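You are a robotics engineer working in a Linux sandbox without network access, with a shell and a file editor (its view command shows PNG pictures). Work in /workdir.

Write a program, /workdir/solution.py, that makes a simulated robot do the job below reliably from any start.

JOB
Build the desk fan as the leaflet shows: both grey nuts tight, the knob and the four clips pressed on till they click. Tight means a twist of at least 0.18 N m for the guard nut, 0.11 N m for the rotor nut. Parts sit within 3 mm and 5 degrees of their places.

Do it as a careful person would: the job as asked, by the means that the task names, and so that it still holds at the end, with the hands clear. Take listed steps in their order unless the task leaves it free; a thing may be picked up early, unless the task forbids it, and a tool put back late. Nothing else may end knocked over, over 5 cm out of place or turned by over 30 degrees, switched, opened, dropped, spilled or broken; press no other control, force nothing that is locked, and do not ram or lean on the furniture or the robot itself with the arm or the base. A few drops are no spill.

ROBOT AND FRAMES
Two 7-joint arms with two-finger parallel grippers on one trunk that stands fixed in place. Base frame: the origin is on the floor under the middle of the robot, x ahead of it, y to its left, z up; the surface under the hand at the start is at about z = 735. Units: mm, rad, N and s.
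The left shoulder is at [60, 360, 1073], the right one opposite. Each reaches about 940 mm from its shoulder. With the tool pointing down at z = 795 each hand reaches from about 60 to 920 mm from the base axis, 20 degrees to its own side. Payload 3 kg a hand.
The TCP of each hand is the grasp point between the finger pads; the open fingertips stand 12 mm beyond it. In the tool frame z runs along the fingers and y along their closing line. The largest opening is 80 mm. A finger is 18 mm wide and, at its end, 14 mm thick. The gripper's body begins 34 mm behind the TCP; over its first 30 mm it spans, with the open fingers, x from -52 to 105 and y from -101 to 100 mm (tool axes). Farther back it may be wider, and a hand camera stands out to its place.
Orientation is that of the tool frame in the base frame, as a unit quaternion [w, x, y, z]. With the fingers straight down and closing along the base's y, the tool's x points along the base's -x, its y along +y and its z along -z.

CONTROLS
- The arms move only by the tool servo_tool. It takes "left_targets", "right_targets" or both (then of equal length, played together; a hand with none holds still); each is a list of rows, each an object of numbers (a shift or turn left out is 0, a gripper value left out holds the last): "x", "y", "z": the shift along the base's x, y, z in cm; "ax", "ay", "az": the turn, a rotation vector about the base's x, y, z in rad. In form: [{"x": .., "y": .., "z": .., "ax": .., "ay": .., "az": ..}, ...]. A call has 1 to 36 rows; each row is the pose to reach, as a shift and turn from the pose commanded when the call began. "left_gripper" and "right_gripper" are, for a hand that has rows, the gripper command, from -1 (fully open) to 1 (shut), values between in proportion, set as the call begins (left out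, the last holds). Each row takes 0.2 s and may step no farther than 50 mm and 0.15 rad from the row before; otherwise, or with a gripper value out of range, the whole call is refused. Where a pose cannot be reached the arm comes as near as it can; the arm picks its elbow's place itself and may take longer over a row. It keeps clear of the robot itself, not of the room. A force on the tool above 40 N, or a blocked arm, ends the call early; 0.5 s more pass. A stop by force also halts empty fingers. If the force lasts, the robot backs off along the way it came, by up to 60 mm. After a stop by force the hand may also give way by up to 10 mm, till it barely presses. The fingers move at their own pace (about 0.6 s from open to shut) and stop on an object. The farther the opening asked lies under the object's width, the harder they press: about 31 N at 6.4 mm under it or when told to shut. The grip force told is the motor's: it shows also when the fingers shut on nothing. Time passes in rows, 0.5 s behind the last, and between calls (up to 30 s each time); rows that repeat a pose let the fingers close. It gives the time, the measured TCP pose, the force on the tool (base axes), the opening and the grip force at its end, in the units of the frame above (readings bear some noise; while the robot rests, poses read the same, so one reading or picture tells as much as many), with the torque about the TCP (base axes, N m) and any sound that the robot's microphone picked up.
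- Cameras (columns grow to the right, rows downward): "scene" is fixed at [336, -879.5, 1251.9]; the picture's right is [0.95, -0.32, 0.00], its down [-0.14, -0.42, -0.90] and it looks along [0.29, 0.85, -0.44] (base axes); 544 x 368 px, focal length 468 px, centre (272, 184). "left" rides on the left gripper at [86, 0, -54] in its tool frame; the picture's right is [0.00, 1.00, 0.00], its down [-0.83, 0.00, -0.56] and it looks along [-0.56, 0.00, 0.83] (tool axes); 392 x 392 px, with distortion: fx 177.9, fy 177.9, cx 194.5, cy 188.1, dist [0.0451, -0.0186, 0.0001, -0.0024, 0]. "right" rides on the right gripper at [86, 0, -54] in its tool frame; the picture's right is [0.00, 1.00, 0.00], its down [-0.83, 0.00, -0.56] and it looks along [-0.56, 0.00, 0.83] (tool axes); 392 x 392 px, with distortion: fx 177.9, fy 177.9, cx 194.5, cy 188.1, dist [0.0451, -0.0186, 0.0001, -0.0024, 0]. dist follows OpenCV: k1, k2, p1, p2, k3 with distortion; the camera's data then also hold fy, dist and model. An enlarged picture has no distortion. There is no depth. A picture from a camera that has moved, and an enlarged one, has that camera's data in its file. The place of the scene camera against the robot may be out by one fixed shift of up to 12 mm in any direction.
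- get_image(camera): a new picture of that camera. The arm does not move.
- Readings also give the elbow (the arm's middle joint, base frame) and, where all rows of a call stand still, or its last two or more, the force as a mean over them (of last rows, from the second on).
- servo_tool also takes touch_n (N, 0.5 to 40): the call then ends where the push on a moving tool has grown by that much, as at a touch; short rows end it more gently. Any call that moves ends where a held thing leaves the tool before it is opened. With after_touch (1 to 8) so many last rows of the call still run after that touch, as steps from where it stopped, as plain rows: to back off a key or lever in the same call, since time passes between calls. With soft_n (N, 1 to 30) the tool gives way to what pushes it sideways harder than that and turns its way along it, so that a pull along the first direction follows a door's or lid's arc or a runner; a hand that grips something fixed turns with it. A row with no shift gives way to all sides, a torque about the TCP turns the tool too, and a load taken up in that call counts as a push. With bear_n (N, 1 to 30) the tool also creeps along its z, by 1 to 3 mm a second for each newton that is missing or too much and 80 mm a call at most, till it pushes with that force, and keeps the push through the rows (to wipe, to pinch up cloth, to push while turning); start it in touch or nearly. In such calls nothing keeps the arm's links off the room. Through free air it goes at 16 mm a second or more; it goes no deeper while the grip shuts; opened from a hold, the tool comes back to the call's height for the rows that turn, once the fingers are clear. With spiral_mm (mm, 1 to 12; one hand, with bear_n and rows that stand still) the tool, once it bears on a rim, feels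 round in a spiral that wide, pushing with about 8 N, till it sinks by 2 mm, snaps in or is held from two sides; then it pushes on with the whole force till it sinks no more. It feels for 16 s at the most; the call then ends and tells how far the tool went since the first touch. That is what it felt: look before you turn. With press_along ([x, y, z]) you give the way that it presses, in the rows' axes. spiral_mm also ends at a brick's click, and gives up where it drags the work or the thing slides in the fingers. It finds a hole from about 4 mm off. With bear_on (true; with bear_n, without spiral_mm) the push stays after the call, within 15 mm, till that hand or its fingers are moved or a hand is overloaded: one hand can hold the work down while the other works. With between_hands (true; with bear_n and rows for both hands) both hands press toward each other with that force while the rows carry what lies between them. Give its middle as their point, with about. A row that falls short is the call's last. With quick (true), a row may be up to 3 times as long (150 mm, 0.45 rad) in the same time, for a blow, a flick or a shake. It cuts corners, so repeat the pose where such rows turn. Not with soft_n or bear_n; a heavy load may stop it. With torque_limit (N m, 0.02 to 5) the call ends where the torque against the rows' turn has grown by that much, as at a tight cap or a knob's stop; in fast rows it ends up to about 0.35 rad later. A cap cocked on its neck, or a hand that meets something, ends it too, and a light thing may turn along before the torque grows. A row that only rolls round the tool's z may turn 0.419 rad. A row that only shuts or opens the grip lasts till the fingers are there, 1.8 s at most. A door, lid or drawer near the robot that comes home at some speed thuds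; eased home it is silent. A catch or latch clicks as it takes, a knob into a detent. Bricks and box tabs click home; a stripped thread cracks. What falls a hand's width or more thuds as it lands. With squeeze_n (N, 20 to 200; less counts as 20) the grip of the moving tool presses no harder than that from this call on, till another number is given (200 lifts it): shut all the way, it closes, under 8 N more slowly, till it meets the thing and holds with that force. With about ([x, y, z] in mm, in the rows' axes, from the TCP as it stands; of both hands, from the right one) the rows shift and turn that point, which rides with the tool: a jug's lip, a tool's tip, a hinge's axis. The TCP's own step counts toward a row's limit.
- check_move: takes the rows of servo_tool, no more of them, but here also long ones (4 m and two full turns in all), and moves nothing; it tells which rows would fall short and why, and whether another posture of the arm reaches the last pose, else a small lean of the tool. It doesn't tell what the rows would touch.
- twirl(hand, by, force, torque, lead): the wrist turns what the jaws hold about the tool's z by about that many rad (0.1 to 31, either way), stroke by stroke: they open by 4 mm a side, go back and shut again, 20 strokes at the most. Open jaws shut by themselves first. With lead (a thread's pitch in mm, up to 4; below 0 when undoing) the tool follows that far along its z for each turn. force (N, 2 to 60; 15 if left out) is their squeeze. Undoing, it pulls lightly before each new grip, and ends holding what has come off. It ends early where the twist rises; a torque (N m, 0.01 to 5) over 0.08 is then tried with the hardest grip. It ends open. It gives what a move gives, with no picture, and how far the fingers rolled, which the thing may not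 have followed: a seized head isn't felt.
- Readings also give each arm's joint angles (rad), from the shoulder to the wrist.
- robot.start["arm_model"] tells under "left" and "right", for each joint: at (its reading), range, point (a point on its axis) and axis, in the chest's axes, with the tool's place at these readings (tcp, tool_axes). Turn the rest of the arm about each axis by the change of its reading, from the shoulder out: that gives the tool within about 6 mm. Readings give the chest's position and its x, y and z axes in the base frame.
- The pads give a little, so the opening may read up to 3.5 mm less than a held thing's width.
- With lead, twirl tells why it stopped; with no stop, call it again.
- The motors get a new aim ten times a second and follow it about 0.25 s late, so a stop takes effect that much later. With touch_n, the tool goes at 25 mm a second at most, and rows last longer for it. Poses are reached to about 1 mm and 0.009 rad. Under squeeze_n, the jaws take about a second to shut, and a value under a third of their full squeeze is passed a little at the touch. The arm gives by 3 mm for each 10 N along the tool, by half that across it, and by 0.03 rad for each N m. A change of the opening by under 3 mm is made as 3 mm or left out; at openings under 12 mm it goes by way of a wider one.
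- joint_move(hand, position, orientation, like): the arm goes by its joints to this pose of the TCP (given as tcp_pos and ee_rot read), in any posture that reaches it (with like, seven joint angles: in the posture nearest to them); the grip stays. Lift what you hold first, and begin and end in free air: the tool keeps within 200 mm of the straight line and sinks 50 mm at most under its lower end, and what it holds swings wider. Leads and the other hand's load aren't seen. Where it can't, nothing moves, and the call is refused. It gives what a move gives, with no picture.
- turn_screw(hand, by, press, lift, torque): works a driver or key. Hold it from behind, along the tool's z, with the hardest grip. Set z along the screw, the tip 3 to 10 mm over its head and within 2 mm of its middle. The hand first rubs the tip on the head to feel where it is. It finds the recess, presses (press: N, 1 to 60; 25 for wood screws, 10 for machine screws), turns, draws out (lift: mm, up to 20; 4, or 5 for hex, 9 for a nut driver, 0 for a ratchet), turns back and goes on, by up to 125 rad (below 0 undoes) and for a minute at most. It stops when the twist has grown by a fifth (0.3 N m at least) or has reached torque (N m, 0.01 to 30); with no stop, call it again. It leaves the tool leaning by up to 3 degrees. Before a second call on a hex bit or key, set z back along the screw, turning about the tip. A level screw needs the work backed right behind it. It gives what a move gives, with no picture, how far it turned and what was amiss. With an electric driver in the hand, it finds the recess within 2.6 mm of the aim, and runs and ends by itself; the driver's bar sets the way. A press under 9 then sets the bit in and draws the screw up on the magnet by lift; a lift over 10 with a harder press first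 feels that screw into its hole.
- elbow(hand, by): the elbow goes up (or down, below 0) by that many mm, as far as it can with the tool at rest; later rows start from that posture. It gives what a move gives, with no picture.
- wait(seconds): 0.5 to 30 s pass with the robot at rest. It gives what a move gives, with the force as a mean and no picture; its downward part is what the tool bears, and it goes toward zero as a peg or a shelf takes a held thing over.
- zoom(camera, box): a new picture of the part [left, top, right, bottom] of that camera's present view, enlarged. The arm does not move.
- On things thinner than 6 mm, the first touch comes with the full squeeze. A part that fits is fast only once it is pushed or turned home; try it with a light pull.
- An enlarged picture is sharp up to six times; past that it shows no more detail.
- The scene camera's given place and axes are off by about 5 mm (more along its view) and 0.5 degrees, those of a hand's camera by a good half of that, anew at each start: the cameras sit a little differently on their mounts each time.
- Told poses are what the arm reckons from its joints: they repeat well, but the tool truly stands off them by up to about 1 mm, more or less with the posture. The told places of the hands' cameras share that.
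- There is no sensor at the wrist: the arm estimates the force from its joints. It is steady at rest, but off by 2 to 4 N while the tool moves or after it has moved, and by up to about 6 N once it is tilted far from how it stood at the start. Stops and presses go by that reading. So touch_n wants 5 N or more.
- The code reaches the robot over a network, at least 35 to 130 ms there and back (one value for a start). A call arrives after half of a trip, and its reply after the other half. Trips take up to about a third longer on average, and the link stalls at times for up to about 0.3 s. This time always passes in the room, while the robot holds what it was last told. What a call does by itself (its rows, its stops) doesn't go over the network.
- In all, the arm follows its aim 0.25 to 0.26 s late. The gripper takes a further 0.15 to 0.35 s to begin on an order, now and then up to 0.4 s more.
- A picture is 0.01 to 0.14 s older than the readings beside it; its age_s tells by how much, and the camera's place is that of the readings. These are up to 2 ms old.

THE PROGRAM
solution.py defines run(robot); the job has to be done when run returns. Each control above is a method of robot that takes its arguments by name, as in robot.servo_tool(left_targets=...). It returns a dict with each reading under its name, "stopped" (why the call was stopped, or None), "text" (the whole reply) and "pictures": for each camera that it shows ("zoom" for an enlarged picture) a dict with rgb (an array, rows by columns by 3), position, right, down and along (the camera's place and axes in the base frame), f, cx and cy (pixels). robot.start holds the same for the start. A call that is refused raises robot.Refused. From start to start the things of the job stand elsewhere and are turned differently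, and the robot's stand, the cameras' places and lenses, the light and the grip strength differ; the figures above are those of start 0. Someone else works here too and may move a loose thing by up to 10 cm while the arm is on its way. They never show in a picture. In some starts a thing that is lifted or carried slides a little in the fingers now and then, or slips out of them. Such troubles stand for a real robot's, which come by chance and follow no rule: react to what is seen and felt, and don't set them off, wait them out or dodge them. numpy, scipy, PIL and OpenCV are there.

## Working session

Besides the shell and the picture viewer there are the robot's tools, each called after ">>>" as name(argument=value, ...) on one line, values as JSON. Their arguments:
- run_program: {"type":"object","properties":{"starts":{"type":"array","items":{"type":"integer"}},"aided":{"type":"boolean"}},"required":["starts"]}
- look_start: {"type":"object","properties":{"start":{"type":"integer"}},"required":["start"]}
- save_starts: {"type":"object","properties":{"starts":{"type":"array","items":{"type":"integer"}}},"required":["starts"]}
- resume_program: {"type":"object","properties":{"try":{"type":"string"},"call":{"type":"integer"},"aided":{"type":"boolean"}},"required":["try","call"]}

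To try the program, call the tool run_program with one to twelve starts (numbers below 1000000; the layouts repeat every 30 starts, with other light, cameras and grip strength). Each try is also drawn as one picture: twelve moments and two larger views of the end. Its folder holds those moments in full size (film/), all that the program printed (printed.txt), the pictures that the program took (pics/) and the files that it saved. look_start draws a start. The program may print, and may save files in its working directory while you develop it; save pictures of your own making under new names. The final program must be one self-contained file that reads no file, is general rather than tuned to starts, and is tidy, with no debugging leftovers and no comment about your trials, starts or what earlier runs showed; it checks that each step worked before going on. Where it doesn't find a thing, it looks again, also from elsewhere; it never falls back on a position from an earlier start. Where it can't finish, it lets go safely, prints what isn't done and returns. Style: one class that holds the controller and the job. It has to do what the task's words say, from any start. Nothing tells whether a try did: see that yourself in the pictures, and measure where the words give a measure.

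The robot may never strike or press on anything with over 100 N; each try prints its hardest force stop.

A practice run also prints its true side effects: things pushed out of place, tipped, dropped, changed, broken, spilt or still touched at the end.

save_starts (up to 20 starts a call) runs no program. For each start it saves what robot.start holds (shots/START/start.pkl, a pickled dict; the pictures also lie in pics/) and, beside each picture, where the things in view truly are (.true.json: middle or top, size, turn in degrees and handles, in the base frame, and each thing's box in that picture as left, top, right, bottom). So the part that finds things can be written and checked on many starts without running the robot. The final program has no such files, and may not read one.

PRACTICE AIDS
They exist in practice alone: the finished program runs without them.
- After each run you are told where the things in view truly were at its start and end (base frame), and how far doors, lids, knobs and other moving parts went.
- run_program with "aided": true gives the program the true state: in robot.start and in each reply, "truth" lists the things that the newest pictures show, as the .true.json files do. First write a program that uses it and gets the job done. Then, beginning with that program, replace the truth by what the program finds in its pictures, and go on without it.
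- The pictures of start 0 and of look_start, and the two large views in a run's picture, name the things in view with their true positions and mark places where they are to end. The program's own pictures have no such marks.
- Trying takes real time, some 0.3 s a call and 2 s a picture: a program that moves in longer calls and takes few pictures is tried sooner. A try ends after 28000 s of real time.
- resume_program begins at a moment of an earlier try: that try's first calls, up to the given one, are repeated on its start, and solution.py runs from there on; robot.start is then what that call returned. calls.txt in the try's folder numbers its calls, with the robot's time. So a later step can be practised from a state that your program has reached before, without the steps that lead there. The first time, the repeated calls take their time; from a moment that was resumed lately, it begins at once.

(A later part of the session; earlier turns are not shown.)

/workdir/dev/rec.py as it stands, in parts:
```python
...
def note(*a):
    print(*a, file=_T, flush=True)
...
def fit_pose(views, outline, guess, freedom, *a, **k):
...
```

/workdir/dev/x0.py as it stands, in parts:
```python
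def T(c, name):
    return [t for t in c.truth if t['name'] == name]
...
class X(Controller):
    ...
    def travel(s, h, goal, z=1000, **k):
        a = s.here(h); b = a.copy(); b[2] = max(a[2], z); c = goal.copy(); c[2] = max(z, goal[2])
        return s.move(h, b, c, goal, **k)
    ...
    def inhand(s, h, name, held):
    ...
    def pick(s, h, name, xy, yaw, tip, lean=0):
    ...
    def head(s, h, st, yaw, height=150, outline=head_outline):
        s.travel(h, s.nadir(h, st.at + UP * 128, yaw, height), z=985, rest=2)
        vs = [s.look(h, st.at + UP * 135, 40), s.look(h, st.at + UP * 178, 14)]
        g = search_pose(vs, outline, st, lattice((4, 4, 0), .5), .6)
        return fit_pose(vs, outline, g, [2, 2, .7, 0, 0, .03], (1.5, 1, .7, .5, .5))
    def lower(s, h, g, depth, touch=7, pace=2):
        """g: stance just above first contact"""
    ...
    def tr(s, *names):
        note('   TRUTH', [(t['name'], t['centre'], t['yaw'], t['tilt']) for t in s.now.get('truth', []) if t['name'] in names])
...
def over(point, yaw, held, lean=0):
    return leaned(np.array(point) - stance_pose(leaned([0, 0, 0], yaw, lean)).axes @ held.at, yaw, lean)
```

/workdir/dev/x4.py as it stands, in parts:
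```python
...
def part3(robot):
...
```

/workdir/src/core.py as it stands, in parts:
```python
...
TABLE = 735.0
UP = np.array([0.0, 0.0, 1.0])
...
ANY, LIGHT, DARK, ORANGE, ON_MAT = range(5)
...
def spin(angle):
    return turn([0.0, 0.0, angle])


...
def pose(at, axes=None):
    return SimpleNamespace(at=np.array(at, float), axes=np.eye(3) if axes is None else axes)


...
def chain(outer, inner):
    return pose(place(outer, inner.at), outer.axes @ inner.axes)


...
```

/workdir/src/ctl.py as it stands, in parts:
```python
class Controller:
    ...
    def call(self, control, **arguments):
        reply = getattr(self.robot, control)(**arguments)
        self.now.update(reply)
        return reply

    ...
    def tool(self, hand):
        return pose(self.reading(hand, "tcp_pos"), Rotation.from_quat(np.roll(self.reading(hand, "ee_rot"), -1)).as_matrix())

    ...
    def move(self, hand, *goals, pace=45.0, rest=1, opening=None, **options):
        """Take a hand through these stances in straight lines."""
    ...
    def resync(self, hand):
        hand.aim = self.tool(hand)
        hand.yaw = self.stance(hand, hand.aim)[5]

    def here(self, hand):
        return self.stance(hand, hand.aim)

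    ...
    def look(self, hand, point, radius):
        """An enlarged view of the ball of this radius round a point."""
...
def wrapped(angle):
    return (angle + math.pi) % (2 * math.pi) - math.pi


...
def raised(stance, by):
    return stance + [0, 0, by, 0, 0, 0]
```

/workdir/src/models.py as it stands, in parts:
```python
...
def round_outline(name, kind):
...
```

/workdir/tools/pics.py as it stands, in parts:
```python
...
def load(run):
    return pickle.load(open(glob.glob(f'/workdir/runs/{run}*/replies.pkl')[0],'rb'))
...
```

```bash
cd /workdir && cat src/models.py src/ctl.py
```

```text
# Outlines of a finger, as the hand's camera sees it with the jaws shut.
FINGER_EDGES = np.array([
    [[7.52, 8.3, 10.79, 7.43, 2.5, 10.7], [8.91, 9.4, -4.53, 8.82, 9.45, 7.85],
     [-6.75, 8.04, -5.85, 7.46, 8.03, -5.87], [-8.55, 2.0, -5.42, -8.64, 7.0, -5.5],
     [9.25, 14.15, -4.55, 8.75, 14.35, 7.47], [9.82, 22.34, -17.13, 8.99, 16.11, -6.56]],
    [[7.42, -2.5, 10.64, 7.49, -8.3, 10.75], [8.74, -9.4, 7.85, 8.78, -9.43, -4.54],
     [7.46, -7.96, -5.85, -6.75, -7.93, -5.85], [-8.66, -7.0, -5.5, -8.57, -2.0, -5.41],
     [8.43, -14.44, 7.45, 8.65, -14.44, -4.58], [8.82, -16.17, -6.51, 9.84, -22.24, -17.19]]])

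# Round bodies: radius, radius of the top face, bottom, top, radius of the bore.
ROUND = {
    "knob": (14.0, 13.5, 0.0, 16.0, None),
    "guard nut": (24.7, 24.4, 0.0, 11.0, 14.3),
    "spacer": (9.0, 8.6, 0.0, 9.0, 4.6),
    "rotor": (20.0, 18.8, 0.0, 22.0, 4.6),
    "rotor nut": (14.0, 12.8, 0.0, 16.6, None),
    "dome": (23.0, 21.0, 35.0, 47.0, None),
    "clip": (8.0, 7.4, 0.0, 18.0, None),
}
PIN = np.array([78.0, 0.0, 31.0])
PEGS = np.array([99.0 * heading(math.pi / 4 + k * math.pi / 2) for k in range(4)])


def finger_edge(side, width):
    shift = np.array([0.0, side * width / 2, 0.0])
    kinds = (DARK, DARK, DARK, DARK, ANY, ANY)
    return np.vstack([line(ends[:3] + shift, ends[3:] + shift, kind, 14)
                      for ends, kind in zip(FINGER_EDGES[(1 - side) // 2], kinds)])


def turned(edge, angle):
    axes = spin(angle)
    return np.column_stack([edge[:, :3] @ axes.T, edge[:, 3:6] @ axes.T, edge[:, 6]])


def square(half, z, kind, hole=False):
    way = -1.0 if hole else 1.0
    side = line([half, way * (2 - half), z], [half, way * (half - 2), z], kind, 10)
    return np.vstack([turned(side, k * math.pi / 2) for k in range(4)])


def post(view, frame, profile, centre, kind, count=32):
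    """The outline of a round post, without its foot."""
    edge = silhouette(view, frame, solid(profile, centre), kind, count)
    return edge[edge[:, 2] > profile[0][1] + 0.1]


def round_outline(name, kind):
    radius, face, bottom, top, bore = ROUND[name]
    profile = [(radius, bottom), (radius, top - 0.8 * (radius - face)), (face, top)]
    rings = [ring(face, top, ANY, 32)] + ([ring(bore, top, ANY, 32)] if bore else [])

    def outline(view, frame):
        if name in ("rotor", "dome"):
            return np.vstack([post(view, frame, profile, (0, 0), kind, 64)] + rings)
        return np.vstack([silhouette(view, frame, solid(profile), kind)] + rings)
    return outline


def base_points():
    corners = [(65, 20), (-15, 20), (-15, -20), (65, -20)]
    return np.array([np.array([x, y, z]) + (40 - inset) * heading(a + k * math.pi / 2)
                     for inset, z in ((0, 2), (0, 14), (1.2, 16.8), (4, 18))
                     for k, (x, y) in enumerate(corners) for a in np.linspace(0, math.pi / 2, 5)])


def base_outline(view, frame):
    return silhouette(view, frame, base_points(), ON_MAT, 120)


def pin_outline(view, frame):
    return np.vstack([post(view, frame, [(3, 20), (3, 27.5), (2.2, 31)], PIN[:2], ANY),
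                      ring(2.2, 31, ANY, 16, PIN[:2])])


def shaft_outline(view, frame):
    return np.vstack([post(view, frame, [(4, 174), (4, 180.3), (3, 182)], (0, 0), ANY),
                      ring(3, 182, ANY, 24)])


def head_outline(view, frame):
    head = post(view, frame, [(33, 112), (33, 122), (32.1, 124.1), (30, 125)], (0, 0), LIGHT, 64)
    return np.vstack([shaft_outline(view, frame), head, square(16, 128, ANY), ring(12.8, 141, ANY)])


def plate_outline(view, frame):
    return np.vstack([ring(35, 4, LIGHT), square(16.6, 4, ANY, hole=True)])


def peg_outline(index):
    def outline(view, frame):
        return post(view, frame, [(2.6, 40), (2.6, 47), (1.8, 50)], PEGS[index, :2], ANY, 24)
    return outline


def tab_outline(view, frame):
    block = np.array([[x, y, z] for x in (80, 107) for y in (-8, 8) for z in (30, 34)], float)
    edges = [silhouette(view, frame, block @ spin(math.pi / 4 + k * math.pi / 2).T, LIGHT, 32) for k in range(4)]
    edge = np.vstack(edges)
    return edge[np.hypot(edge[:, 0], edge[:, 1]) > 89]


def bowl_outline(view, frame):
    rim = silhouette(view, frame, solid([(86, 24), (86, 34)]), LIGHT, 96)
    return np.vstack([rim, plate_outline(view, frame), tab_outline(view, frame)])


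def eyelet_outline(view, frame):
    edges = []
    for centre in PEGS[:, :2]:
        outer = silhouette(view, frame, solid([(8.65, 0), (8.65, 4)], centre), LIGHT, 28)
        edges += [outer[np.hypot(outer[:, 0], outer[:, 1]) > 97], ring(3.8, 4, ANY, 14, centre, hole=True)]
    return np.vstack(edges)


def dome_outline(view, frame):
    return np.vstack([round_outline("dome", ORANGE)(view, frame), eyelet_outline(view, frame)])
class Controller:
    def __init__(self, robot):
        self.robot = robot
        self.now = dict(robot.start)
        self.hands = {}
        for name, side in (("left", 1), ("right", -1)):
            hand = SimpleNamespace(name=name, side=side, lens=robot.start["pictures"][name], yaw=0.0,
                                   mount=pose(MOUNT_AT, MOUNT_AXES), holds=None)
            hand.aim = self.tool(hand)
            hand.told_mount = within(hand.aim, hand.lens["position"])
            self.hands[name] = hand

    # Readings and motion

    def call(self, control, **arguments):
        reply = getattr(self.robot, control)(**arguments)
        self.now.update(reply)
        return reply

    def reading(self, hand, name):
        return np.array(self.now[f"{hand.name}_{name}"], float)

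    def tool(self, hand):
        return pose(self.reading(hand, "tcp_pos"), Rotation.from_quat(np.roll(self.reading(hand, "ee_rot"), -1)).as_matrix())

    def stance(self, hand, frame):
        """A tool pose as position, lean and yaw."""
        down = frame.axes[:, 2]
        lean = np.cross(-UP, down)
        lean *= math.atan2(np.linalg.norm(lean), -down[2]) / (np.linalg.norm(lean) + 1e-12)
        flat = turn(-lean) @ frame.axes @ DOWN
        yaw = math.atan2(flat[1, 0], flat[0, 0])
        return np.array([*frame.at, *lean[:2], hand.yaw + wrapped(yaw - hand.yaw)])

    def rows(self, start, stances):
        rows = []
        for stance in stances:
            goal = stance_pose(stance)
            values = [*(goal.at - start.at) / 10, *turn_of(goal.axes @ start.axes.T)]
            rows.append(dict(zip(("x", "y", "z", "ax", "ay", "az"), map(float, values))))
        return rows

    def move(self, hand, *goals, pace=45.0, rest=1, opening=None, **options):
        """Take a hand through these stances in straight lines."""
        steps, last = [], self.stance(hand, hand.aim)
        first = last
        for goal in goals:
            change = goal - last
            count = math.ceil(max(np.linalg.norm(change[:3]) / pace, np.linalg.norm(change[3:]) / 0.14))
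            steps += [last + change * (k + 1) / count for k in range(count)]
            last = goal
        steps += [last] * rest
        if opening is not None:
            options[f"{hand.name}_gripper"] = float(np.clip(1 - opening / 40, -1, 1))
        while steps:
            count = sum(1 for _ in itertools.takewhile(lambda s: abs(s[5] - first[5]) < 2.8, steps[:36]))
            part, steps = steps[:count], steps[count:]
            reply = self.call("servo_tool", **{f"{hand.name}_targets": self.rows(hand.aim, part)}, **options)
            first = part[-1]
            hand.yaw, hand.aim = first[5], stance_pose(first)
            if reply["stopped"] or "bear_n" in options or "soft_n" in options or np.linalg.norm(self.tool(hand).at - hand.aim.at) > 3:
                self.resync(hand)
            if reply["stopped"]:
                break
        return reply

    def resync(self, hand):
        hand.aim = self.tool(hand)
        hand.yaw = self.stance(hand, hand.aim)[5]

    def here(self, hand):
        return self.stance(hand, hand.aim)

    # Pictures

    def look(self, hand, point, radius):
        """An enlarged view of the ball of this radius round a point."""
        lens = hand.lens
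        local = within(chain(self.tool(hand), hand.mount), point)
        flat = local[:2] / local[2]
        spread = flat @ flat
        pixel = np.array([lens["cx"], lens["cy"]]) + lens["f"] * flat * (1 + spread * (lens["dist"][0] + spread * lens["dist"][1]))
        half = float(np.clip(lens["f"] * radius / local[2] * math.sqrt(1 + spread), 16, 195))
        pixel = np.clip(pixel, half, 392 - half)
        picture = self.call("zoom", camera=hand.name, box=[round(float(v), 1) for v in (*(pixel - half), *(pixel + half))])["pictures"]["zoom"]
        return self.view_of(hand, picture)

    def view_of(self, hand, picture):
        told = np.array([picture["right"], picture["down"], picture["along"]], float).T
        axes = Rotation.from_matrix(told @ MOUNT_AXES.T).as_matrix()
        tool = pose(np.array(picture["position"]) - axes @ hand.told_mount, axes)
        view = make_view(picture, chain(tool, hand.mount))
        view.tool = tool
        return view

    def finger_views(self, hand):
        width, views = float(self.reading(hand, "width")), []
        for side in (1, -1):
            view = self.look(hand, place(self.tool(hand), [2, side * (width / 2 + 7), -1]), 22)
            view.at, view.axes, view.edge = MOUNT_AT, MOUNT_AXES, finger_edge(side, width)
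            views.append(view)
        return views

    def calibrate(self, hand):
        """Find how the hand's camera sits on its mount, from where it sees the fingers."""
        views = self.finger_views(hand)
        self.move(hand, opening=40, rest=5)
        views += self.finger_views(hand)
        shifts = lattice((8, 8, 14), 1.0) @ MOUNT_AXES.T
        guess = search_pose(views[:2], lambda view, _: view.edge[:56:2], pose([0, 0, 0]), shifts, 0.8)
        seen = fit_pose(views, lambda view, _: view.edge, guess, [3, 3, 3, .004, .004, .004], (1.5, 1, .7, .5, .5))
        hand.mount = chain(inverse(seen), pose(MOUNT_AT, MOUNT_AXES))
        return seen.support


def wrapped(angle):
    return (angle + math.pi) % (2 * math.pi) - math.pi


def stance_pose(stance):
    return pose(stance[:3], turn([stance[3], stance[4], 0.0]) @ spin(stance[5]) @ DOWN)


def upright(at, yaw):
    return np.array([*at, 0.0, 0.0, yaw])


def raised(stance, by):
    return stance + [0, 0, by, 0, 0, 0]
```

```bash
cd /workdir && cat dev/x0.py dev/x3.py dev/x4.py dev/rec.py build.py
```

```text
def T(c, name):
    return [t for t in c.truth if t['name'] == name]
def leaned(at, yaw, lean):
    return np.array([*at, *(-lean * heading(yaw + math.pi / 2)[:2]), yaw])
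class X(Controller):
    def __init__(s, robot):
        super().__init__(robot)
        s.truth = list(robot.start.get('truth', []))
    def travel(s, h, goal, z=1000, **k):
        a = s.here(h); b = a.copy(); b[2] = max(a[2], z); c = goal.copy(); c[2] = max(z, goal[2])
        return s.move(h, b, c, goal, **k)
    def nadir(s, h, point, yaw, height):
        """stance with the camera straight above the point"""
        return upright(np.array(point) + UP * (height - 54) + 86 * heading(yaw), yaw)
    def spot(s, h, name, xy, yaw):
        r, _, _, top, _ = ROUND[name]
        g = pose([xy[0], xy[1], TABLE]); mid = g.at + UP * top / 2
        s.travel(h, s.nadir(h, g.at, yaw, 130) - [*(25*heading(yaw)), 0, 0, 0], z=min(1000, 1700 - xy[0]), opening=2 * r + 24)
        v1 = s.look(h, mid, r + 14)
        s.move(h, upright(g.at + UP * 55, yaw))
        v2 = s.look(h, mid, r + 14)
        o = round_outline(name, ON_MAT if name != 'rotor' else ANY)
        g = search_pose([v1], o, g, lattice((5, 5, 0), 1), 1)
        return fit_pose([v1, v2], o, g, [3, 3, 1.5, 0, 0, 0], (2, 1.2, .8, .5, .5))
    def inhand(s, h, name, held):
        r, _, b, top, _ = ROUND[name]
        g = chain(s.tool(h), held)
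        v = s.look(h, place(g, [0, 0, (b + top) / 2]), r + 12)
        g = chain(v.tool, held)
        f = fit_pose([v], round_outline(name, ANY), g, [1.5, 1.5, .05, .05, .05, 0], (2, 1.2, .8, .5, .5))
        m = chain(inverse(v.tool), f)
        note('  in hand', m.at, 'was', held.at, 'axis', np.degrees(m.axes[:, 2]))
        return m
    def pick(s, h, name, xy, yaw, tip, lean=0):
        f = s.spot(h, name, xy, yaw)
        g = leaned(f.at + UP * (tip + 12), yaw, lean)
        s.move(h, raised(g, 25), g, pace=20, rest=2)
        held = chain(inverse(s.tool(h)), f); held.at[1] = 0
        s.move(h, opening=0, rest=5)
        s.inhand(h, name, held)
        s.move(h, raised(s.here(h), 40), rest=2)
        s.inhand(h, name, held)
        return held
    def scene(s, point, radius):
        p = s.robot.start['pictures']['scene']
        A = np.array([p['right'], p['down'], p['along']]); l = A @ (np.array(point) - p['position'])
        u = np.array([p['cx'], p['cy']]) + p['f'] * l[:2] / l[2]; hw = p['f'] * radius / l[2]
        box = [max(0, u[0] - hw), max(0, u[1] - hw), min(544, u[0] + hw), min(368, u[1] + hw)]
        return s.call('zoom', camera='scene', box=[round(float(b)) for b in box])
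    def stand_guess(s):
        t = T(s, 'fan stand')[0]; a = math.radians(t['yaw'] - 90)
        return pose(np.array([*t['centre'][:2], TABLE]) - 25 * heading(a), spin(a)), a

    def head(s, h, st, yaw, height=150, outline=head_outline):
        s.travel(h, s.nadir(h, st.at + UP * 128, yaw, height), z=985, rest=2)
        vs = [s.look(h, st.at + UP * 135, 40), s.look(h, st.at + UP * 178, 14)]
        g = search_pose(vs, outline, st, lattice((4, 4, 0), .5), .6)
        return fit_pose(vs, outline, g, [2, 2, .7, 0, 0, .03], (1.5, 1, .7, .5, .5))
    def lower(s, h, g, depth, touch=7, pace=2):
        """g: stance just above first contact"""
        s.move(h, raised(g, 10), rest=0)
        s.move(h, g, pace=3, rest=1)
        e = s.tool(h).at - g[:3]; e[2] = 0
        note('   lag', e)
        g = g - [*e, 0, 0, 0]
        s.move(h, g, raised(g, -depth), pace=pace, touch_n=touch)
        return g
    def tr(s, *names):
        note('   TRUTH', [(t['name'], t['centre'], t['yaw'], t['tilt']) for t in s.now.get('truth', []) if t['name'] in names])
    def roll(s, h, by, pace=.4, **k):
        n = math.ceil(abs(by) / pace)
        return s.call('servo_tool', **{h.name + '_targets': [dict(az=by * (i + 1) / n) for i in range(n)]}, **k)
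def ang(f): return math.atan2(f.axes[1, 0], f.axes[0, 0])
def over(point, yaw, held, lean=0):
    return leaned(np.array(point) - stance_pose(leaned([0, 0, 0], yaw, lean)).axes @ held.at, yaw, lean)
def part1(robot):
    s = X(robot); R, L = s.hands['right'], s.hands['left']
    note(s.calibrate(R), R.mount.at)
    s.move(R, upright([420, -430, 1040], 0))
    note(s.calibrate(L), L.mount.at)
    st, a = s.stand_guess()
    t = T(s, 'bowl guard')[0]; b = math.radians(t['yaw'])
    bw = pose([*t['centre'][:2], TABLE], spin(b))
    yaw = wrapped(b - math.pi / 2)
    s.travel(L, s.nadir(L, bw.at, yaw, 250), opening=26)
    vs = [s.look(L, bw.at + UP * 20, 120), s.look(L, bw.at, 45)]
    bw = search_pose(vs, bowl_outline, bw, lattice((8, 8, 0), 1), 1)
    bw = fit_pose(vs, bowl_outline, bw, [3, 3, .5, 0, 0, .05], (3, 2, 1.2, .8, .6))
    yaw = wrapped(ang(bw) - math.pi / 2 + math.pi / 16)
    g = upright(bw.at + UP * 38 + 82.2 * heading(yaw + math.pi / 2), yaw)
    s.move(L, raised(g, 60), rest=0)
    s.move(L, g, pace=10, rest=2, touch_n=10)
    held = chain(inverse(s.tool(L)), bw)
    s.move(L, opening=0, rest=5)
    def check(held):
        g = chain(s.tool(L), held)
        vs = [s.look(L, g.at + UP * 20, 120), s.look(L, g.at, 45)]
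        f = fit_pose(vs, bowl_outline, chain(vs[0].tool, held), [2, 2, 1.5, .02, .02, .05], (3, 2, 1.2, .8, .6))
        s.tr('bowl guard')
        return chain(inverse(vs[0].tool), f)
    s.move(L, raised(g, 40), pace=20, rest=2)
    held = check(held)
    st = s.head(L, st, yaw + .3, 170)
    k = round(wrapped(ang(chain(s.tool(L), held)) - ang(st)) / (math.pi / 2))
    def goal(z): return s.stance(L, chain(pose(st.at + UP * z, st.axes @ spin(k * math.pi / 2)), inverse(held)))
    s.move(L, goal(192), rest=1)
    held = check(held)
    s.move(L, goal(145), pace=10, touch_n=8)
    held = check(held)
    for dx, dy, da in ((0, 0, 0), (1, 0, 0), (-1, 0, 0), (0, 1, 0), (0, -1, 0), (2, 0, 0), (-2, 0, 0), (0, 2, 0), (0, -2, 0), (0, 0, .04), (0, 0, -.04), (0, 0, 0)):
        def goal(z): return s.stance(L, chain(pose(place(st, [dx, dy, z]), st.axes @ spin(k * math.pi / 2 + da)), inverse(held)))
        s.move(L, goal(133), pace=4, rest=1)
        s.move(L, goal(124.5), pace=1.5, rest=3)
        f = chain(s.tool(L), held)
        s.look(L, st.at + UP * 130, 45)
        note('   OFF', dx, dy, da, 'is', within(st, f.at), s.now['left_force'], s.now['left_width'], [(t['centre'], t['yaw'], t['tilt']) for t in s.now['truth'] if t['name'] in ('bowl guard', 'fan stand')])
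        s.move(L, goal(133), pace=4, rest=0)
    g = s.lower(L, goal(131), 7, pace=1)
    note('   BOWL bottom', chain(s.tool(L), held).at - st.at)
    check(held)
    s.move(L, opening=22, rest=4)
    s.move(L, raised(s.here(L), 70))
    s.look(L, st.at + UP * 130, 45); s.tr('bowl guard')
    s.travel(L, upright([420, 430, 1040], 0))
    # guard nut
    held = s.pick(R, 'guard nut', T(s, 'guard nut')[0]['centre'], 0, 6)
    st = s.head(R, st, 0.3)
    s.move(R, over(st.at + UP * 192, .3, held), rest=1)
    s.move(R, over(st.at + UP * 165, 3.3, held), pace=10, rest=1) if False else None
    s.inhand(R, 'guard nut', held)
    g = s.lower(R, over(st.at + UP * 143, .3, held), 12, pace=1)
    note('   NUT bottom', chain(s.tool(R), held).at - st.at)
    s.look(R, st.at + UP * 140, 45); s.tr('guard nut')
    return s, R, L, st, held
def run(robot):
    s, R, L, st, held = part1(robot)
    for k in range(2):
        s.roll(R, -1, bear_n=6, torque_limit=.2)
        s.look(R, st.at + UP * 140, 45); s.tr('guard nut', 'fan stand')
def part2(robot):
    s, R, L, st, held = part1(robot)
    nut = [chain(s.tool(R), held)]
    def state():
        v = s.look(R, nut[0].at + UP * 6, 36); s.tr('guard nut', 'fan stand')
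        nut[0] = fit_pose([v], round_outline('guard nut', ANY), pose([*st.at[:2], nut[0].at[2]]), [.1, .1, 3, 0, 0, 0], (3, 2, 1.2, .8, .5))
        note('   j7', s.now['right_joint angles'][6], 'z', round(s.now['right_tcp_pos'][2] - TABLE, 1), 'NUT', round(nut[0].at[2] - TABLE, 2))
    def stroke(by, wait, opening, dz=0, pace=.4, **k):
        n = math.ceil(abs(by) / pace)
        return s.call('servo_tool', right_targets=[dict(z=0.0)] * wait + [dict(az=by * (i + 1) / n, z=dz * (i + 1) / n / 10) for i in range(n)], right_gripper=1 - opening / 40, **k)
    for k in range(9):
        back = s.now['right_joint angles'][6] + 3.3
        stroke(back, 3, 62)
        s.resync(R)
        g = s.here(R); g[:2] = st.at[:2]; g[2] = max(TABLE + 149.3, nut[0].at[2] + 16)
        s.move(R, g, rest=1)
        state()
        if nut[0].at[2] - TABLE < 129.9: break
        stroke(-5.1, 6, 0, -.5)
    return s, R, L, st, state, stroke
def run(robot):
    s, R, L, st, state, stroke = part2(robot)
    s.move(R, opening=0, rest=4)
    for k in range(10):
        stroke(-.5, 0, 0, pace=.1); state()
def part3(robot):
    s, R, L, st, state, stroke = part2(robot)
    s.move(R, opening=0, rest=4)
    for k in range(10):
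        stroke(-.5, 0, 0, pace=.1); state()
    stroke(s.now['right_joint angles'][6] + 3.3, 3, 62); s.resync(R)
    g = s.here(R); g[:2] = st.at[:2]; g[2] = TABLE + 149.3
    s.move(R, g, rest=1)
    return s, R, L, st, state, stroke
def run(robot):
    s, R, L, st, state, stroke = part3(robot)
    s.move(R, opening=0, rest=4)
    for k in range(24):
        r = stroke(-.2, 0, 0, pace=.05); state()
        if 'crack' in r['text']: break
def run(robot):
    s, R, L, st, state, stroke = part3(robot)
    for tq in (.2, .3):
        r = s.call('twirl', hand='right', by=3, force=20, torque=tq, lead=1.25); state()
        note(r['text'][-400:])
    s.resync(R)
    for F in (8, 16, 28):
        stroke(s.now['right_joint angles'][6] + 3.3, 3, 62); s.resync(R)
        g = s.here(R); g[:2] = st.at[:2]; g[2] = TABLE + 149.5
        s.move(R, g, rest=1); s.move(R, opening=0, rest=4)
        for k in range(10):
            r = stroke(-.1, 0, 0, pace=.025, bear_n=F); state()
        s.move(R, raised(s.here(R), F * .3), rest=1)

# ---------------- development recorder ----------------
import pickle, time, traceback, os, sys
np.set_printoptions(suppress=True, precision=2, linewidth=170)
_T = open("trace.txt", "w")
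_FITS = []
def note(*a):
    print(*a, file=_T, flush=True)
def _draw(view, items, text):
    im = (255 * (view.rgb / 255.) ** .7).astype(np.uint8).copy()
    if view.hidden is not None:
        im[view.hidden > 0] = (im[view.hidden > 0] * [.7, .7, 1]).astype(np.uint8)
    for frame, edge, col in items:
        px, n = edge_pixels(view, frame, edge); ok = in_sight(view, px)
        for p in px[ok]:
            cv2.circle(im, tuple(np.round(p * 16).astype(int)), 15, col, -1, cv2.LINE_AA, 4)
    cv2.putText(im, text, (3, 13), 0, .42, (255, 255, 0), 1, cv2.LINE_AA)
    return im
_fit_pose = fit_pose
def fit_pose(views, outline, guess, freedom, *a, **k):
    r = _fit_pose(views, outline, guess, freedom, *a, **k)
    n = len(_FITS); _FITS.append(n)
    who = sys._getframe(1).f_code.co_name
    ims = [_draw(v, [(r, outline(v, r), (255, 0, 0))], f"{n} {who} c{Recorder.n} s={r.support:.2f}") for v in views[:4]]
    h = max(i.shape[0] for i in ims)
    cv2.imwrite(f"fit{n:03d}.jpg", np.hstack([np.pad(i, ((0, h - i.shape[0]), (0, 0), (0, 0))) for i in ims])[..., ::-1], [1, 88])
    note(f"  fit{n:03d} {who} at", r.at, "moved", r.at - guess.at, "turn(deg)", np.degrees(turn_of(r.axes @ guess.axes.T)), "support %.2f" % r.support)
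    return r
def _pack(r):
    r = dict(r); r["pictures"] = {n: {**p, "rgb": cv2.imencode(".png", p["rgb"])[1]} for n, p in r.get("pictures", {}).items()}
    return r
def _unpack(r):
    r = dict(r); r["pictures"] = {n: {**p, "rgb": cv2.imdecode(p["rgb"], 1)} for n, p in r["pictures"].items()}
    return r
class Recorder:
    n = 0
    def __init__(s, robot):
        s._r = robot; s.start = robot.start; s.Refused = robot.Refused; s.pics = []; s.verbose = False; s.old = []
        if globals().get("REPLAY"):
            s.old = [(n, k, _unpack(r)) for n, k, r in pickle.load(open(REPLAY[0] + "/replies.pkl", "rb"))[:REPLAY[1] + 1]]
            s.start = s.old.pop(0)[2]
        s.last = dict(s.start); s.replies = [("start", {}, _pack(s.start))]
    def __getattr__(s, name):
        f = getattr(s._r, name)
        def g(**k):
            if s.old:
                n, _, r = s.old.pop(0)
                assert n == name, f"replay mismatch at call {Recorder.n + 1}: {n} vs {name}"
                if not s.old: note("---- replay ends with the next call ----")
            else:
                try: r = f(**k)
                except s.Refused as e:
                    note("REFUSED", name, str(e)[:300]); raise
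            Recorder.n += 1
            s.replies.append((name, k, _pack(r)))
            s.last.update({a: b for a, b in r.items() if a != "pictures"})
            who = []
            fr = sys._getframe(2)
            while fr is not None and len(who) < 3:
                who.append(fr.f_code.co_name); fr = fr.f_back
            h = k.get("hand") or k.get("camera") or ("left" if "left_targets" in k else "right" if "right_targets" in k else s.last.get("_h", "right")); s.last["_h"] = h
            opts = {a: b for a, b in k.items() if not a.endswith("targets") and a not in ("hand", "camera")}
            if name in ("zoom", "get_image"):
                note(f"c{Recorder.n} {name} {h}", "<".join(who))
            elif name == "check_move":
                note(f"c{Recorder.n} check", h, r["text"][:160].replace("\n", " "))
            else:
                if h not in ("left", "right"): h = "right"
                L = s.last
                extra = [l for l in r["text"].split("\n") if l and not l.startswith(("left_", "right_", "t:", "chest")) and "joints allow" not in l and l != r.get("stopped")]
                note(f"c{Recorder.n} t={L['t']} {name} {h[0]} n={len(k.get(h + '_targets', []))}", opts or "", "<".join(who), "|", L[h + "_tcp_pos"], "F", L[h + "_force"], "M", L[h + "_moment"],
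                     "w", L[h + "_width"], L[h + "_grasp_force"], "| STOP " + str(r["stopped"]).replace("; the commanded pose now lies on the row's line, as far along as the tool got", "").replace("the force on the tool changed by as much as was asked", "touch") if r.get("stopped") else "", "|", " ".join(extra)[:400])
                if s.verbose: note(r["text"], {a: b for a, b in r.items() if a not in ("text", "pictures", "truth") and not a.startswith(("left", "right"))})
            return r
        return g
_run = run
def run(robot):
    rec = Recorder(robot); t0 = time.process_time()
    try:
        _run(rec)
    except Exception:
        note(traceback.format_exc()); print(traceback.format_exc()[-900:])
    note("cpu", round(time.process_time() - t0, 1), "calls", Recorder.n, "t", rec.last["t"])
    pickle.dump(rec.replies, open("replies.pkl", "wb"))
import sys,glob
files=[a for a in sys.argv[1:] if ':' not in a]
t='\n\n'.join(open('/workdir/'+f).read().rstrip('\n')+'\n' for f in files)
for a in sys.argv[1:]:
    if ':' in a:
        r,n=a.split(':');t+=f"REPLAY=({glob.glob('/workdir/runs/'+r+'*')[0]!r},{n})\n"
compile(t,'s','exec');open('/workdir/solution.py','w').write(t);print('built')
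```

```bash
cd /workdir && cat dev/x1.py tools/*.py; cat shots/0/pics/*scene.true.json | python -c "
import json,sys
d=json.load(sys.stdin)
print(type(d))
print(json.dumps(d)[:2500])"
```

```text
def run(robot):
    s = X(robot); R, L = s.hands['right'], s.hands['left']
    note(s.calibrate(R), R.mount.at)
    s.move(L, upright([420, 430, 1040], 0))
    note(s.calibrate(L), L.mount.at)
    st, a = s.stand_guess()
    yaw = wrapped(a + math.pi)
    held = s.pick(R, 'knob', T(s, 'speed knob')[0]['centre'], 0.3, 4, .26)
    pin = place(st, PIN)
    g = leaned(pin + UP * 110 - 15 * heading(yaw), yaw, .26)
    s.travel(R, g)
    v1 = s.look(R, pin, 16); v3 = s.look(R, pin, 70)
    s.move(R, leaned(pin + UP * 45 - 5 * heading(yaw), yaw, .26), pace=20)
    v2 = s.look(R, pin, 16)
    st = search_pose([v1, v2], pin_outline, st, lattice((4, 4, 0), .5), .6)
    st = fit_pose([v1, v2], pin_outline, st, [2, 2, .5, 0, 0, 0], (1.2, .8, .5, .5))
    s.inhand(R, 'knob', held)
    pin = place(st, PIN)
    tcp = pin + UP * 3 - stance_pose(g).axes @ held.at
    note('tcp', tcp)
    s.move(R, leaned(tcp, yaw, .26), pace=10, touch_n=8, rest=2)
    s.scene(pin + UP * 50, 110); s.look(R, pin, 30)
    s.move(R, leaned(tcp - UP * 18, yaw, .26), pace=2, touch_n=7)
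    s.look(R, pin, 30)
    for n in (10, 15, 20, 25, 30):
        s.move(R, rest=6, bear_n=n, press_along=[0, 0, -1])
    s.look(R, pin, 30)
    s.move(R, opening=45, rest=4)
    s.move(R, raised(s.here(R), 150) - [*(20*heading(yaw)), 0, 0, 0])
    s.look(R, pin, 30); s.scene(pin + UP * 50, 110)
    # probe the hand's back against the head
    s.move(R, opening=80, rest=1)
    for d in (40, 50, 60, 70, 80):
        p = st.at + UP * (125 - d)
        s.move(R, upright(p - 100 * heading(yaw), yaw), rest=2)
        s.move(R, upright(p - 55 * heading(yaw), yaw), pace=2, touch_n=6)
        note('   BACK', d, np.linalg.norm((s.tool(R).at - st.at)[:2]) - 33)
        s.move(R, upright(p - 100 * heading(yaw), yaw))
    # palm over the shaft
    s.travel(R, upright(st.at + UP * 165, yaw), z=960, rest=2)
    s.move(R, upright(st.at + UP * 130, yaw), pace=1.5, touch_n=6)
    note('   PALM', TABLE + 182 - s.tool(R).at[2])
    s.scene(st.at + UP * 150, 90)
    s.move(R, raised(s.here(R), 80))
import sys,pickle
sys.path.insert(0,'/workdir/src');sys.path.insert(0,'/workdir/tools')
from core import *
def told(pic): return pose(pic['position'],np.array([pic['right'],pic['down'],pic['along']],float).T)
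def ortho(M):
    u,_,v=np.linalg.svd(M);return u@v
def toolpose(l): return pose(l['p'],ortho(told(l['pic']).axes@MOUNT_AXES.T))
def draw(view,items,scale=2,text='',gamma=.7):
    im=cv2.resize(view.rgb,None,fx=scale,fy=scale,interpolation=cv2.INTER_CUBIC)
    im=(255*(im/255.)**gamma).astype(np.uint8)
    for frame,edge,*col in items:
        px,n=edge_pixels(view,frame,edge); ok=in_sight(view,px)
        for p,nn in zip(px[ok],n[ok]):
            q=(p+.5)*scale-.5
            cv2.circle(im,tuple(np.round(q*16).astype(int)),18,col[0] if col else (255,0,0),-1,cv2.LINE_AA,4)
    cv2.putText(im,text,(4,16),0,.55,(255,255,0),1,cv2.LINE_AA)
    return im
def sheet(ims,out,cols=4):
    h=max(i.shape[0] for i in ims);w=max(i.shape[1] for i in ims)
    M=np.zeros((h*((len(ims)+cols-1)//cols),w*cols,3),np.uint8)
    for k,i in enumerate(ims): M[k//cols*h:k//cols*h+i.shape[0],k%cols*w:k%cols*w+i.shape[1]]=i
    cv2.imwrite(out,M[...,::-1])
import sys,argparse,cv2,numpy as np,glob
a=argparse.ArgumentParser();a.add_argument('run');a.add_argument('idx');a.add_argument('-o',default='/workdir/v/b.png');a.add_argument('-c',type=int,default=4);a.add_argument('-s',type=float,default=1)
a=a.parse_args();d=glob.glob(f'/workdir/runs/{a.run}*')[0];ims=[]
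for i in eval('np.r_[%s]'%a.idx):
    im=cv2.imread(f'{d}/fit{i:03d}.jpg')
    if im is None: continue
    ims+=[cv2.resize(im[:,k:k+392],None,fx=a.s,fy=a.s,interpolation=cv2.INTER_AREA if a.s<1 else cv2.INTER_CUBIC) for k in range(0,im.shape[1],392)]
h=max(i.shape[0] for i in ims);w=max(i.shape[1] for i in ims);c=min(a.c,len(ims))
M=np.zeros((h*((len(ims)+c-1)//c),w*c,3),np.uint8)
for k,i in enumerate(ims): M[k//c*h:k//c*h+i.shape[0],k%c*w:k%c*w+i.shape[1]]=i
cv2.imwrite(a.o,M)
import sys
from PIL import Image, ImageDraw
def mont(files,out,cols=3,scale=1.0,rot=0):
    ims=[Image.open(f).convert('RGB') for f in files]
    if rot: ims=[i.rotate(rot,expand=True) for i in ims]
    if scale!=1: ims=[i.resize((int(i.width*scale),int(i.height*scale)),Image.LANCZOS) for i in ims]
    w=max(i.width for i in ims);h=max(i.height for i in ims)
    rows=(len(ims)+cols-1)//cols
    M=Image.new('RGB',(w*cols,h*rows))
    d=ImageDraw.Draw(M)
    for k,i in enumerate(ims):
        M.paste(i,((k%cols)*w,(k//cols)*h))
        d.text(((k%cols)*w+3,(k//cols)*h+3),files[k].split('/')[-1][:-4],fill=(255,255,0))
    M.save(out)
if __name__=='__main__':
    import argparse
    a=argparse.ArgumentParser();a.add_argument('out');a.add_argument('files',nargs='+');a.add_argument('-c',type=int,default=3);a.add_argument('-s',type=float,default=1);a.add_argument('-r',type=int,default=0)
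    a=a.parse_args();mont(a.files,a.out,a.c,a.s,a.r)
import sys,pickle,argparse,cv2,numpy as np,glob
def load(run):
    return pickle.load(open(glob.glob(f'/workdir/runs/{run}*/replies.pkl')[0],'rb'))
def picture(L,i):
    p=dict(list(L[i][2]['pictures'].values())[0]);p['rgb']=cv2.imdecode(p['rgb'],1);return p
if __name__=='__main__':
    a=argparse.ArgumentParser();a.add_argument('run');a.add_argument('idx');a.add_argument('-o',default='/workdir/v/a.png');a.add_argument('-c',type=int,default=4);a.add_argument('-s',type=float,default=1)
    a=a.parse_args();L=load(a.run);ims=[]
    for i in eval('np.r_[%s]'%a.idx):
        if i>=len(L) or not L[i][2]['pictures']: continue
        im=picture(L,i)['rgb'];k=a.s*392/im.shape[1]
        im=cv2.resize(im,None,fx=k,fy=k,interpolation=cv2.INTER_AREA if k<1 else cv2.INTER_CUBIC)
        cv2.putText(im,f"c{i}",(3,13),0,.42,(255,255,0),1,cv2.LINE_AA);ims.append(im)
    h=max(i.shape[0] for i in ims);w=max(i.shape[1] for i in ims);c=min(a.c,len(ims))
    M=np.zeros((h*((len(ims)+c-1)//c),w*c,3),np.uint8)
    for k,i in enumerate(ims): M[k//c*h:k//c*h+i.shape[0],k%c*w:k%c*w+i.shape[1]]=i
    cv2.imwrite(a.o,M[...,::-1])
import sys,pickle,argparse
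from PIL import Image, ImageDraw
a=argparse.ArgumentParser();a.add_argument('log');a.add_argument('out');a.add_argument('-t',default='');a.add_argument('-i',default='');a.add_argument('-c',type=int,default=4);a.add_argument('-s',type=float,default=1)
a=a.parse_args()
L=pickle.load(open(a.log,'rb'))
idx=[i for i,l in enumerate(L) if any(l['tag'].startswith(t) for t in a.t.split(','))]
if a.i: idx=eval('list(%s)'%a.i)
ims=[Image.fromarray(L[i]['pic']['rgb']) for i in idx]
ims=[i.resize((int(i.width*a.s),int(i.height*a.s)),Image.LANCZOS) for i in ims]
w=max(i.width for i in ims);h=max(i.height for i in ims)
M=Image.new('RGB',(w*a.c,h*((len(ims)+a.c-1)//a.c)));d=ImageDraw.Draw(M)
for k,i in enumerate(ims):
    M.paste(i,((k%a.c)*w,(k//a.c)*h));d.text(((k%a.c)*w+3,(k//a.c)*h+3),f"{idx[k]} {L[idx[k]]['tag']}",fill=(255,255,0))
M.save(a.out)
import json,glob
def truth(s):
    T={}
    for c in ['scene','left','right']:
        for t in json.load(open(f'/workdir/shots/{s}/pics/000_{c}.true.json'))['things']:
            T[(t['name'],tuple(t['centre']))]=t
    return list(T.values())
import sys,re,glob
t=open(glob.glob(f'/workdir/runs/{sys.argv[1]}*/trace.txt')[0]).read()
t=t[t.find('replay ends'):];out=''
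for l in t.split('\n'):
    if re.match(r'c\d+ t=',l): out+='\n'+re.sub(r"servo_tool|\S+<\S+|\{'right_gripper': [-\d.]+\}",'',l)[:260]
    elif 'TRUTH' in l: out+=' '+re.sub(r"'[a-z ]+', |\.0|TRUTH|[\[\],]",'',l).strip()
    elif 'j7' in l or 'Error' in l: out+=' '+l.strip()
print(out)
<class 'dict'>
{"time_s": 0.0, "things": [{"name": "fan stand", "centre": [539.0, -105.0, 826.0], "size": [120.0, 160.0, 182.0], "yaw": -73.0, "tilt": 0, "foot_top_z": [735.0, 917.0], "box": [203, 155, 288, 264]}, {"name": "bowl guard", "centre": [483.0, 82.0, 760.0], "size": [172.0, 172.0, 50.0], "yaw": 89.0, "tilt": 0, "foot_top_z": [735.0, 785.0], "box": [162, 169, 239, 216]}, {"name": "shaft spacer", "centre": [699.0, -83.0, 739.0], "size": [18.0, 18.0, 9.0], "yaw": -29.0, "tilt": 0, "foot_top_z": [735.0, 744.0], "box": [311, 218, 319, 226]}, {"name": "fan rotor", "centre": [729.0, 125.0, 746.0], "size": [134.0, 134.0, 22.0], "yaw": -78.0, "tilt": 0, "foot_top_z": [735.0, 757.0], "box": [268, 167, 321, 192]}, {"name": "domed guard", "centre": [505.0, -319.0, 758.0], "size": [172.0, 172.0, 47.0], "yaw": 63.0, "tilt": 0, "foot_top_z": [735.0, 782.0], "box": [201, 275, 315, 357]}, {"name": "speed knob", "centre": [764.0, -32.0, 743.0], "size": [28.0, 28.0, 16.0], "yaw": 39.0, "tilt": 0, "foot_top_z": [735.0, 751.0], "box": [326, 200, 339, 212]}, {"name": "guard nut", "centre": [688.0, -374.0, 741.0], "size": [50.0, 50.0, 11.0], "yaw": 177.0, "tilt": 0, "foot_top_z": [735.0, 746.0], "box": [364, 298, 396, 323]}, {"name": "rotor nut", "centre": [752.0, -335.0, 743.0], "size": [28.0, 28.0, 17.0], "yaw": 126.0, "tilt": 0, "foot_top_z": [735.0, 752.0], "box": [392, 278, 410, 296]}, {"name": "guard clip", "centre": [784.0, -221.0, 744.0], "size": [16.0, 16.0, 18.0], "yaw": -161.0, "tilt": 0, "foot_top_z":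 [735.0, 753.0], "box": [379, 242, 388, 254]}, {"name": "guard clip", "centre": [760.0, -106.0, 744.0], "size": [16.0, 16.0, 18.0], "yaw": -167.0, "tilt": 0, "foot_top_z": [735.0, 753.0], "box": [342, 216, 350, 227]}, {"name": "guard clip", "centre": [659.0, -147.0, 744.0], "size": [16.0, 16.0, 18.0], "yaw": 16.0, "tilt": 0, "foot_top_z": [735.0, 753.0], "box": [305, 233, 313, 245]}, {"name": "guard clip", "centre": [721.0, -448.0, 744.0], "size": [16.0, 16.0, 18.0], "yaw": -110.0, "tilt": 0, "foot_top_z": [735.0, 753.0], "box": [418, 328, 431, 344]}, {"name": "suitcase wheel", "centre": [550.0, -499.0, 741.0], "size": [52.0, 52.0, 12.0], "yaw": -90.0, "tilt": 0, "foot_top_z": [735.0, 747.0]}, {"name": "suitcase wheel", "centre": [636.0, -499.0, 741.0], "size": [52.0, 52.0, 12.0], "yaw": -90.0, "tilt": 0, "foot_top_z": [735.0, 747.0], "box": [375, 361, 406, 368]}, {"name": "suitcase wheel", "centre": [550.0, -585.0, 741.0], "size": [52.0, 52.0, 12.0], "yaw": -90.0, "tilt": 0,
```

View /workdir/start0/pics/000_scene.png

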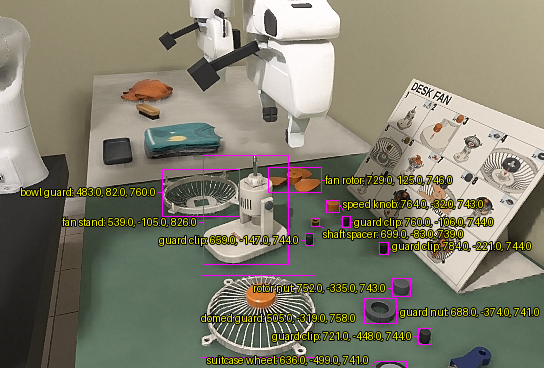

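```bash
cd /workdir && cat > dev/x5.py <<'EOF'
def part4(robot):
    s, R, L, st, state, stroke = part3(robot)
    for tq in (.2, .3):
        r = s.call('twirl', hand='right', by=3, force=20, torque=tq, lead=1.25); state()
    s.resync(R)
    R.yaw = R.yaw
    note('yaw', R.yaw, s.now['right_joint angles'])
    # sync yaw with j7
    q = s.now['right_joint angles']
    y = wrapped(R.yaw); y += 2 * math.pi * round((0.5 - q[6] - y) / (2 * math.pi)); R.yaw = y
    s.move(R, opening=62, rest=3)
    s.move(R, raised(s.here(R), 80))
    # spacer
    held = s.pick(R, 'spacer', T(s, 'shaft spacer')[0]['centre'], 0, 1.5)
    st = pose(st.at, spin(math.radians(-81 - 90)))
    st = s.head(R, st, 0.0, 170, shaft_outline)
    s.move(R, over(st.at + UP * 195, 0, held), rest=1)
    s.inhand(R, 'spacer', held)
    g = s.lower(R, over(st.at + UP * 185, 0, held), 43, pace=2)
    note('   SPACER bottom', chain(s.tool(R), held).at - st.at)
    s.look(R, st.at + UP * 150, 45); s.tr('shaft spacer')
    s.move(R, opening=34, rest=4)
    s.move(R, raised(s.here(R), 70))
    s.look(R, st.at + UP * 150, 45); s.tr('shaft spacer')
    # rotor
    held = s.pick(R, 'rotor', (730.6, 128.3), 0.6, 15)
    s.travel(R, over(st.at + UP * 200, .3, held), rest=1)
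    s.inhand(R, 'rotor', held)
    g = s.lower(R, over(st.at + UP * 185, .3, held), 38, pace=2)
    note('   ROTOR bottom', chain(s.tool(R), held).at - st.at)
    s.look(R, st.at + UP * 160, 75); s.tr('fan rotor')
    s.move(R, opening=56, rest=4)
    s.move(R, raised(s.here(R), 70))
    s.look(R, st.at + UP * 160, 75); s.tr('fan rotor')
    # rotor nut
    held = s.pick(R, 'rotor nut', T(s, 'rotor nut')[0]['centre'], 0, 3)
    s.travel(R, over(st.at + UP * 200, 0, held), rest=1)
    s.inhand(R, 'rotor nut', held)
    g = s.lower(R, over(st.at + UP * 185, 0, held), 14, pace=1)
    note('   RNUT bottom', chain(s.tool(R), held).at - st.at)
    s.look(R, st.at + UP * 180, 45); s.tr('rotor nut', 'fan rotor')
    return s, R, L, st, held, stroke
def run(robot):
    s, R, L, st, held, stroke = part4(robot)
    def state():
        v = s.look(R, st.at + UP * 182, 30); s.tr('rotor nut', 'fan rotor', 'fan stand')
        f = fit_pose([v], round_outline('rotor nut', ANY), pose([*st.at[:2], nut[0]]), [.1, .1, 3, 0, 0, 0], (3, 2, 1.2, .8, .5))
        nut[0] = f.at[2]
        note('   j7', s.now['right_joint angles'][6], 'z', round(s.now['right_tcp_pos'][2] - TABLE, 1), 'NUT', round(nut[0] - TABLE, 2))
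    nut = [chain(s.tool(R), held).at[2]]
    for k in range(3):
        stroke(s.now['right_joint angles'][6] + 3.0, 3, 42); s.resync(R)
        g = s.here(R); g[:2] = st.at[:2]; g[2] = nut[0] + 15
        s.move(R, g, rest=1); state()
        stroke(-4.7, 6, 0, -.5)
    state()
EOF
python build.py src/core.py src/models.py src/ctl.py dev/x0.py dev/x3.py dev/x4.py dev/x5.py dev/rec.py 021:158; grep -n "^c15[5-9]" runs/021*/trace.txt | cut -c1-300
```

```text
built
247:c155 t=222.6 twirl r n=0 {'by': 3, 'force': 20, 'torque': 0.2, 'lead': 1.25} run<run<<module> | [562.6, -98.3, 882.7] F [-2.6, 1.4, 0.8] M [-0.29, -0.58, 0.05] w 73.6 0.0 | STOP the twist at the wrist rose to the torque asked for | fingers rolled: 2.269 strokes: 3 stopped: the twist at the wrist
248:c156 zoom right look<state<run
263:c157 t=236.3 twirl r n=0 {'by': 3, 'force': 20, 'torque': 0.3, 'lead': 1.25} run<run<<module> | [562.2, -98.6, 882.7] F [-2.4, 0.9, 0.5] M [-0.03, -0.24, 0.13] w 71.7 0.0 | STOP the twist at the wrist rose to the torque asked for | fingers rolled: 0.017 strokes: 2 stopped: the twist at the wrist
264:c158 zoom right look<state<run
279:c159 t=238.9 servo_tool r n=8 {'right_gripper': -0.55} stroke<run<run | [562.8, -98.3, 883.3] F [-2.0, 0.0, 0.5] M [0.01, -0.25, 0.34] w 61.8 0.0  | 
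```

>>> resume_program(try="021_start0", call=158, aided=true)

```text
start 0: the program ran to its end; ended at 256 s after 16 calls; force stops 0; side effects: fan spacer is still touched; picture: runs/022_start0/film.png
truly, at the start (base frame, mm): fan stand middle [539.0, -105.0, 826.0], turned -73.0 degrees; bowl guard middle [483.0, 82.0, 760.0], turned 89.0 degrees; shaft spacer middle [699.0, -83.0, 739.0], turned -29.0 degrees; fan rotor middle [729.0, 125.0, 746.0], turned -78.0 degrees; domed guard middle [505.0, -319.0, 758.0], turned 63.0 degrees; speed knob middle [764.0, -32.0, 743.0], turned 39.0 degrees; guard nut middle [688.0, -374.0, 741.0], turned 177.0 degrees; rotor nut middle [752.0, -335.0, 743.0], turned 126.0 degrees; guard clip middle [784.0, -221.0, 744.0], turned -161.0 degrees; guard clip middle [760.0, -106.0, 744.0], turned -167.0 degrees; guard clip middle [659.0, -147.0, 744.0], turned 16.0 degrees; guard clip middle [721.0, -448.0, 744.0], turned -110.0 degrees; suitcase wheel middle [550.0, -499.0, 741.0], turned -90.0 degrees; suitcase wheel middle [636.0, -499.0, 741.0], turned -90.0 degrees; suitcase wheel middle [550.0, -585.0, 741.0], turned -90.0 degrees; suitcase wheel middle [636.0, -585.0, 741.0], turned -90.0 degrees
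truly, at the end (base frame, mm): fan stand middle [594.0, -93.0, 826.0], turned -75.0 degrees; bowl guard middle [618.0, -86.0, 885.0], turned 105.0 degrees; shaft spacer middle [559.0, -97.0, 934.0], turned -10.0 degrees; fan rotor middle [729.0, 125.0, 746.0], turned -78.0 degrees; domed guard middle [505.0, -319.0, 758.0], turned 63.0 degrees; speed knob middle [764.0, -32.0, 743.0], turned 39.0 degrees; guard nut middle [618.0, -86.0, 870.0], turned -174.0 degrees; rotor nut middle [752.0, -335.0, 743.0], turned 126.0 degrees; guard clip middle [784.0, -221.0, 744.0], turned -161.0 degrees; guard clip middle [760.0, -106.0, 744.0], turned -167.0 degrees; guard clip middle [659.0, -147.0, 744.0], turned 16.0 degrees; guard clip middle [721.0, -448.0, 744.0], turned -110.0 degrees; folded teal t-shirt middle [508.0, 470.0, 766.0], turned -89.0 degrees; folded grey t-shirt middle [500.0, 462.0, 745.0], turned -91.0 degrees; brush tray middle [307.0, 465.0, 744.0], turned -90.0 degrees; desk fan leaflet middle [934.0, -165.0, 868.0], turned -90.0 degrees
Traceback (most recent call last):
  File "solution.py", line 819, in run
    _run(rec)
    ~~~~^^^^^
  File "solution.py", line 725, in run
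    s, R, L, st, held, stroke = part4(robot)
                                ~~~~~^^^^^^^
  File "solution.py", line 700, in part4
    g = s.lower(R, over(st.at + UP * 185, 0, held), 43, pace=2)
  File "solution.py", line 544, in lower
    s.move(h, raised(g, 10), rest=0)
    ~~~~~~^^^^^^^^^^^^^^^^^^^^^^^^^^
  File "solution.py", line 417, in move
    return reply
           ^^^^^
UnboundLocalError: cannot access local variable 'reply' where it is not associated with a value
```

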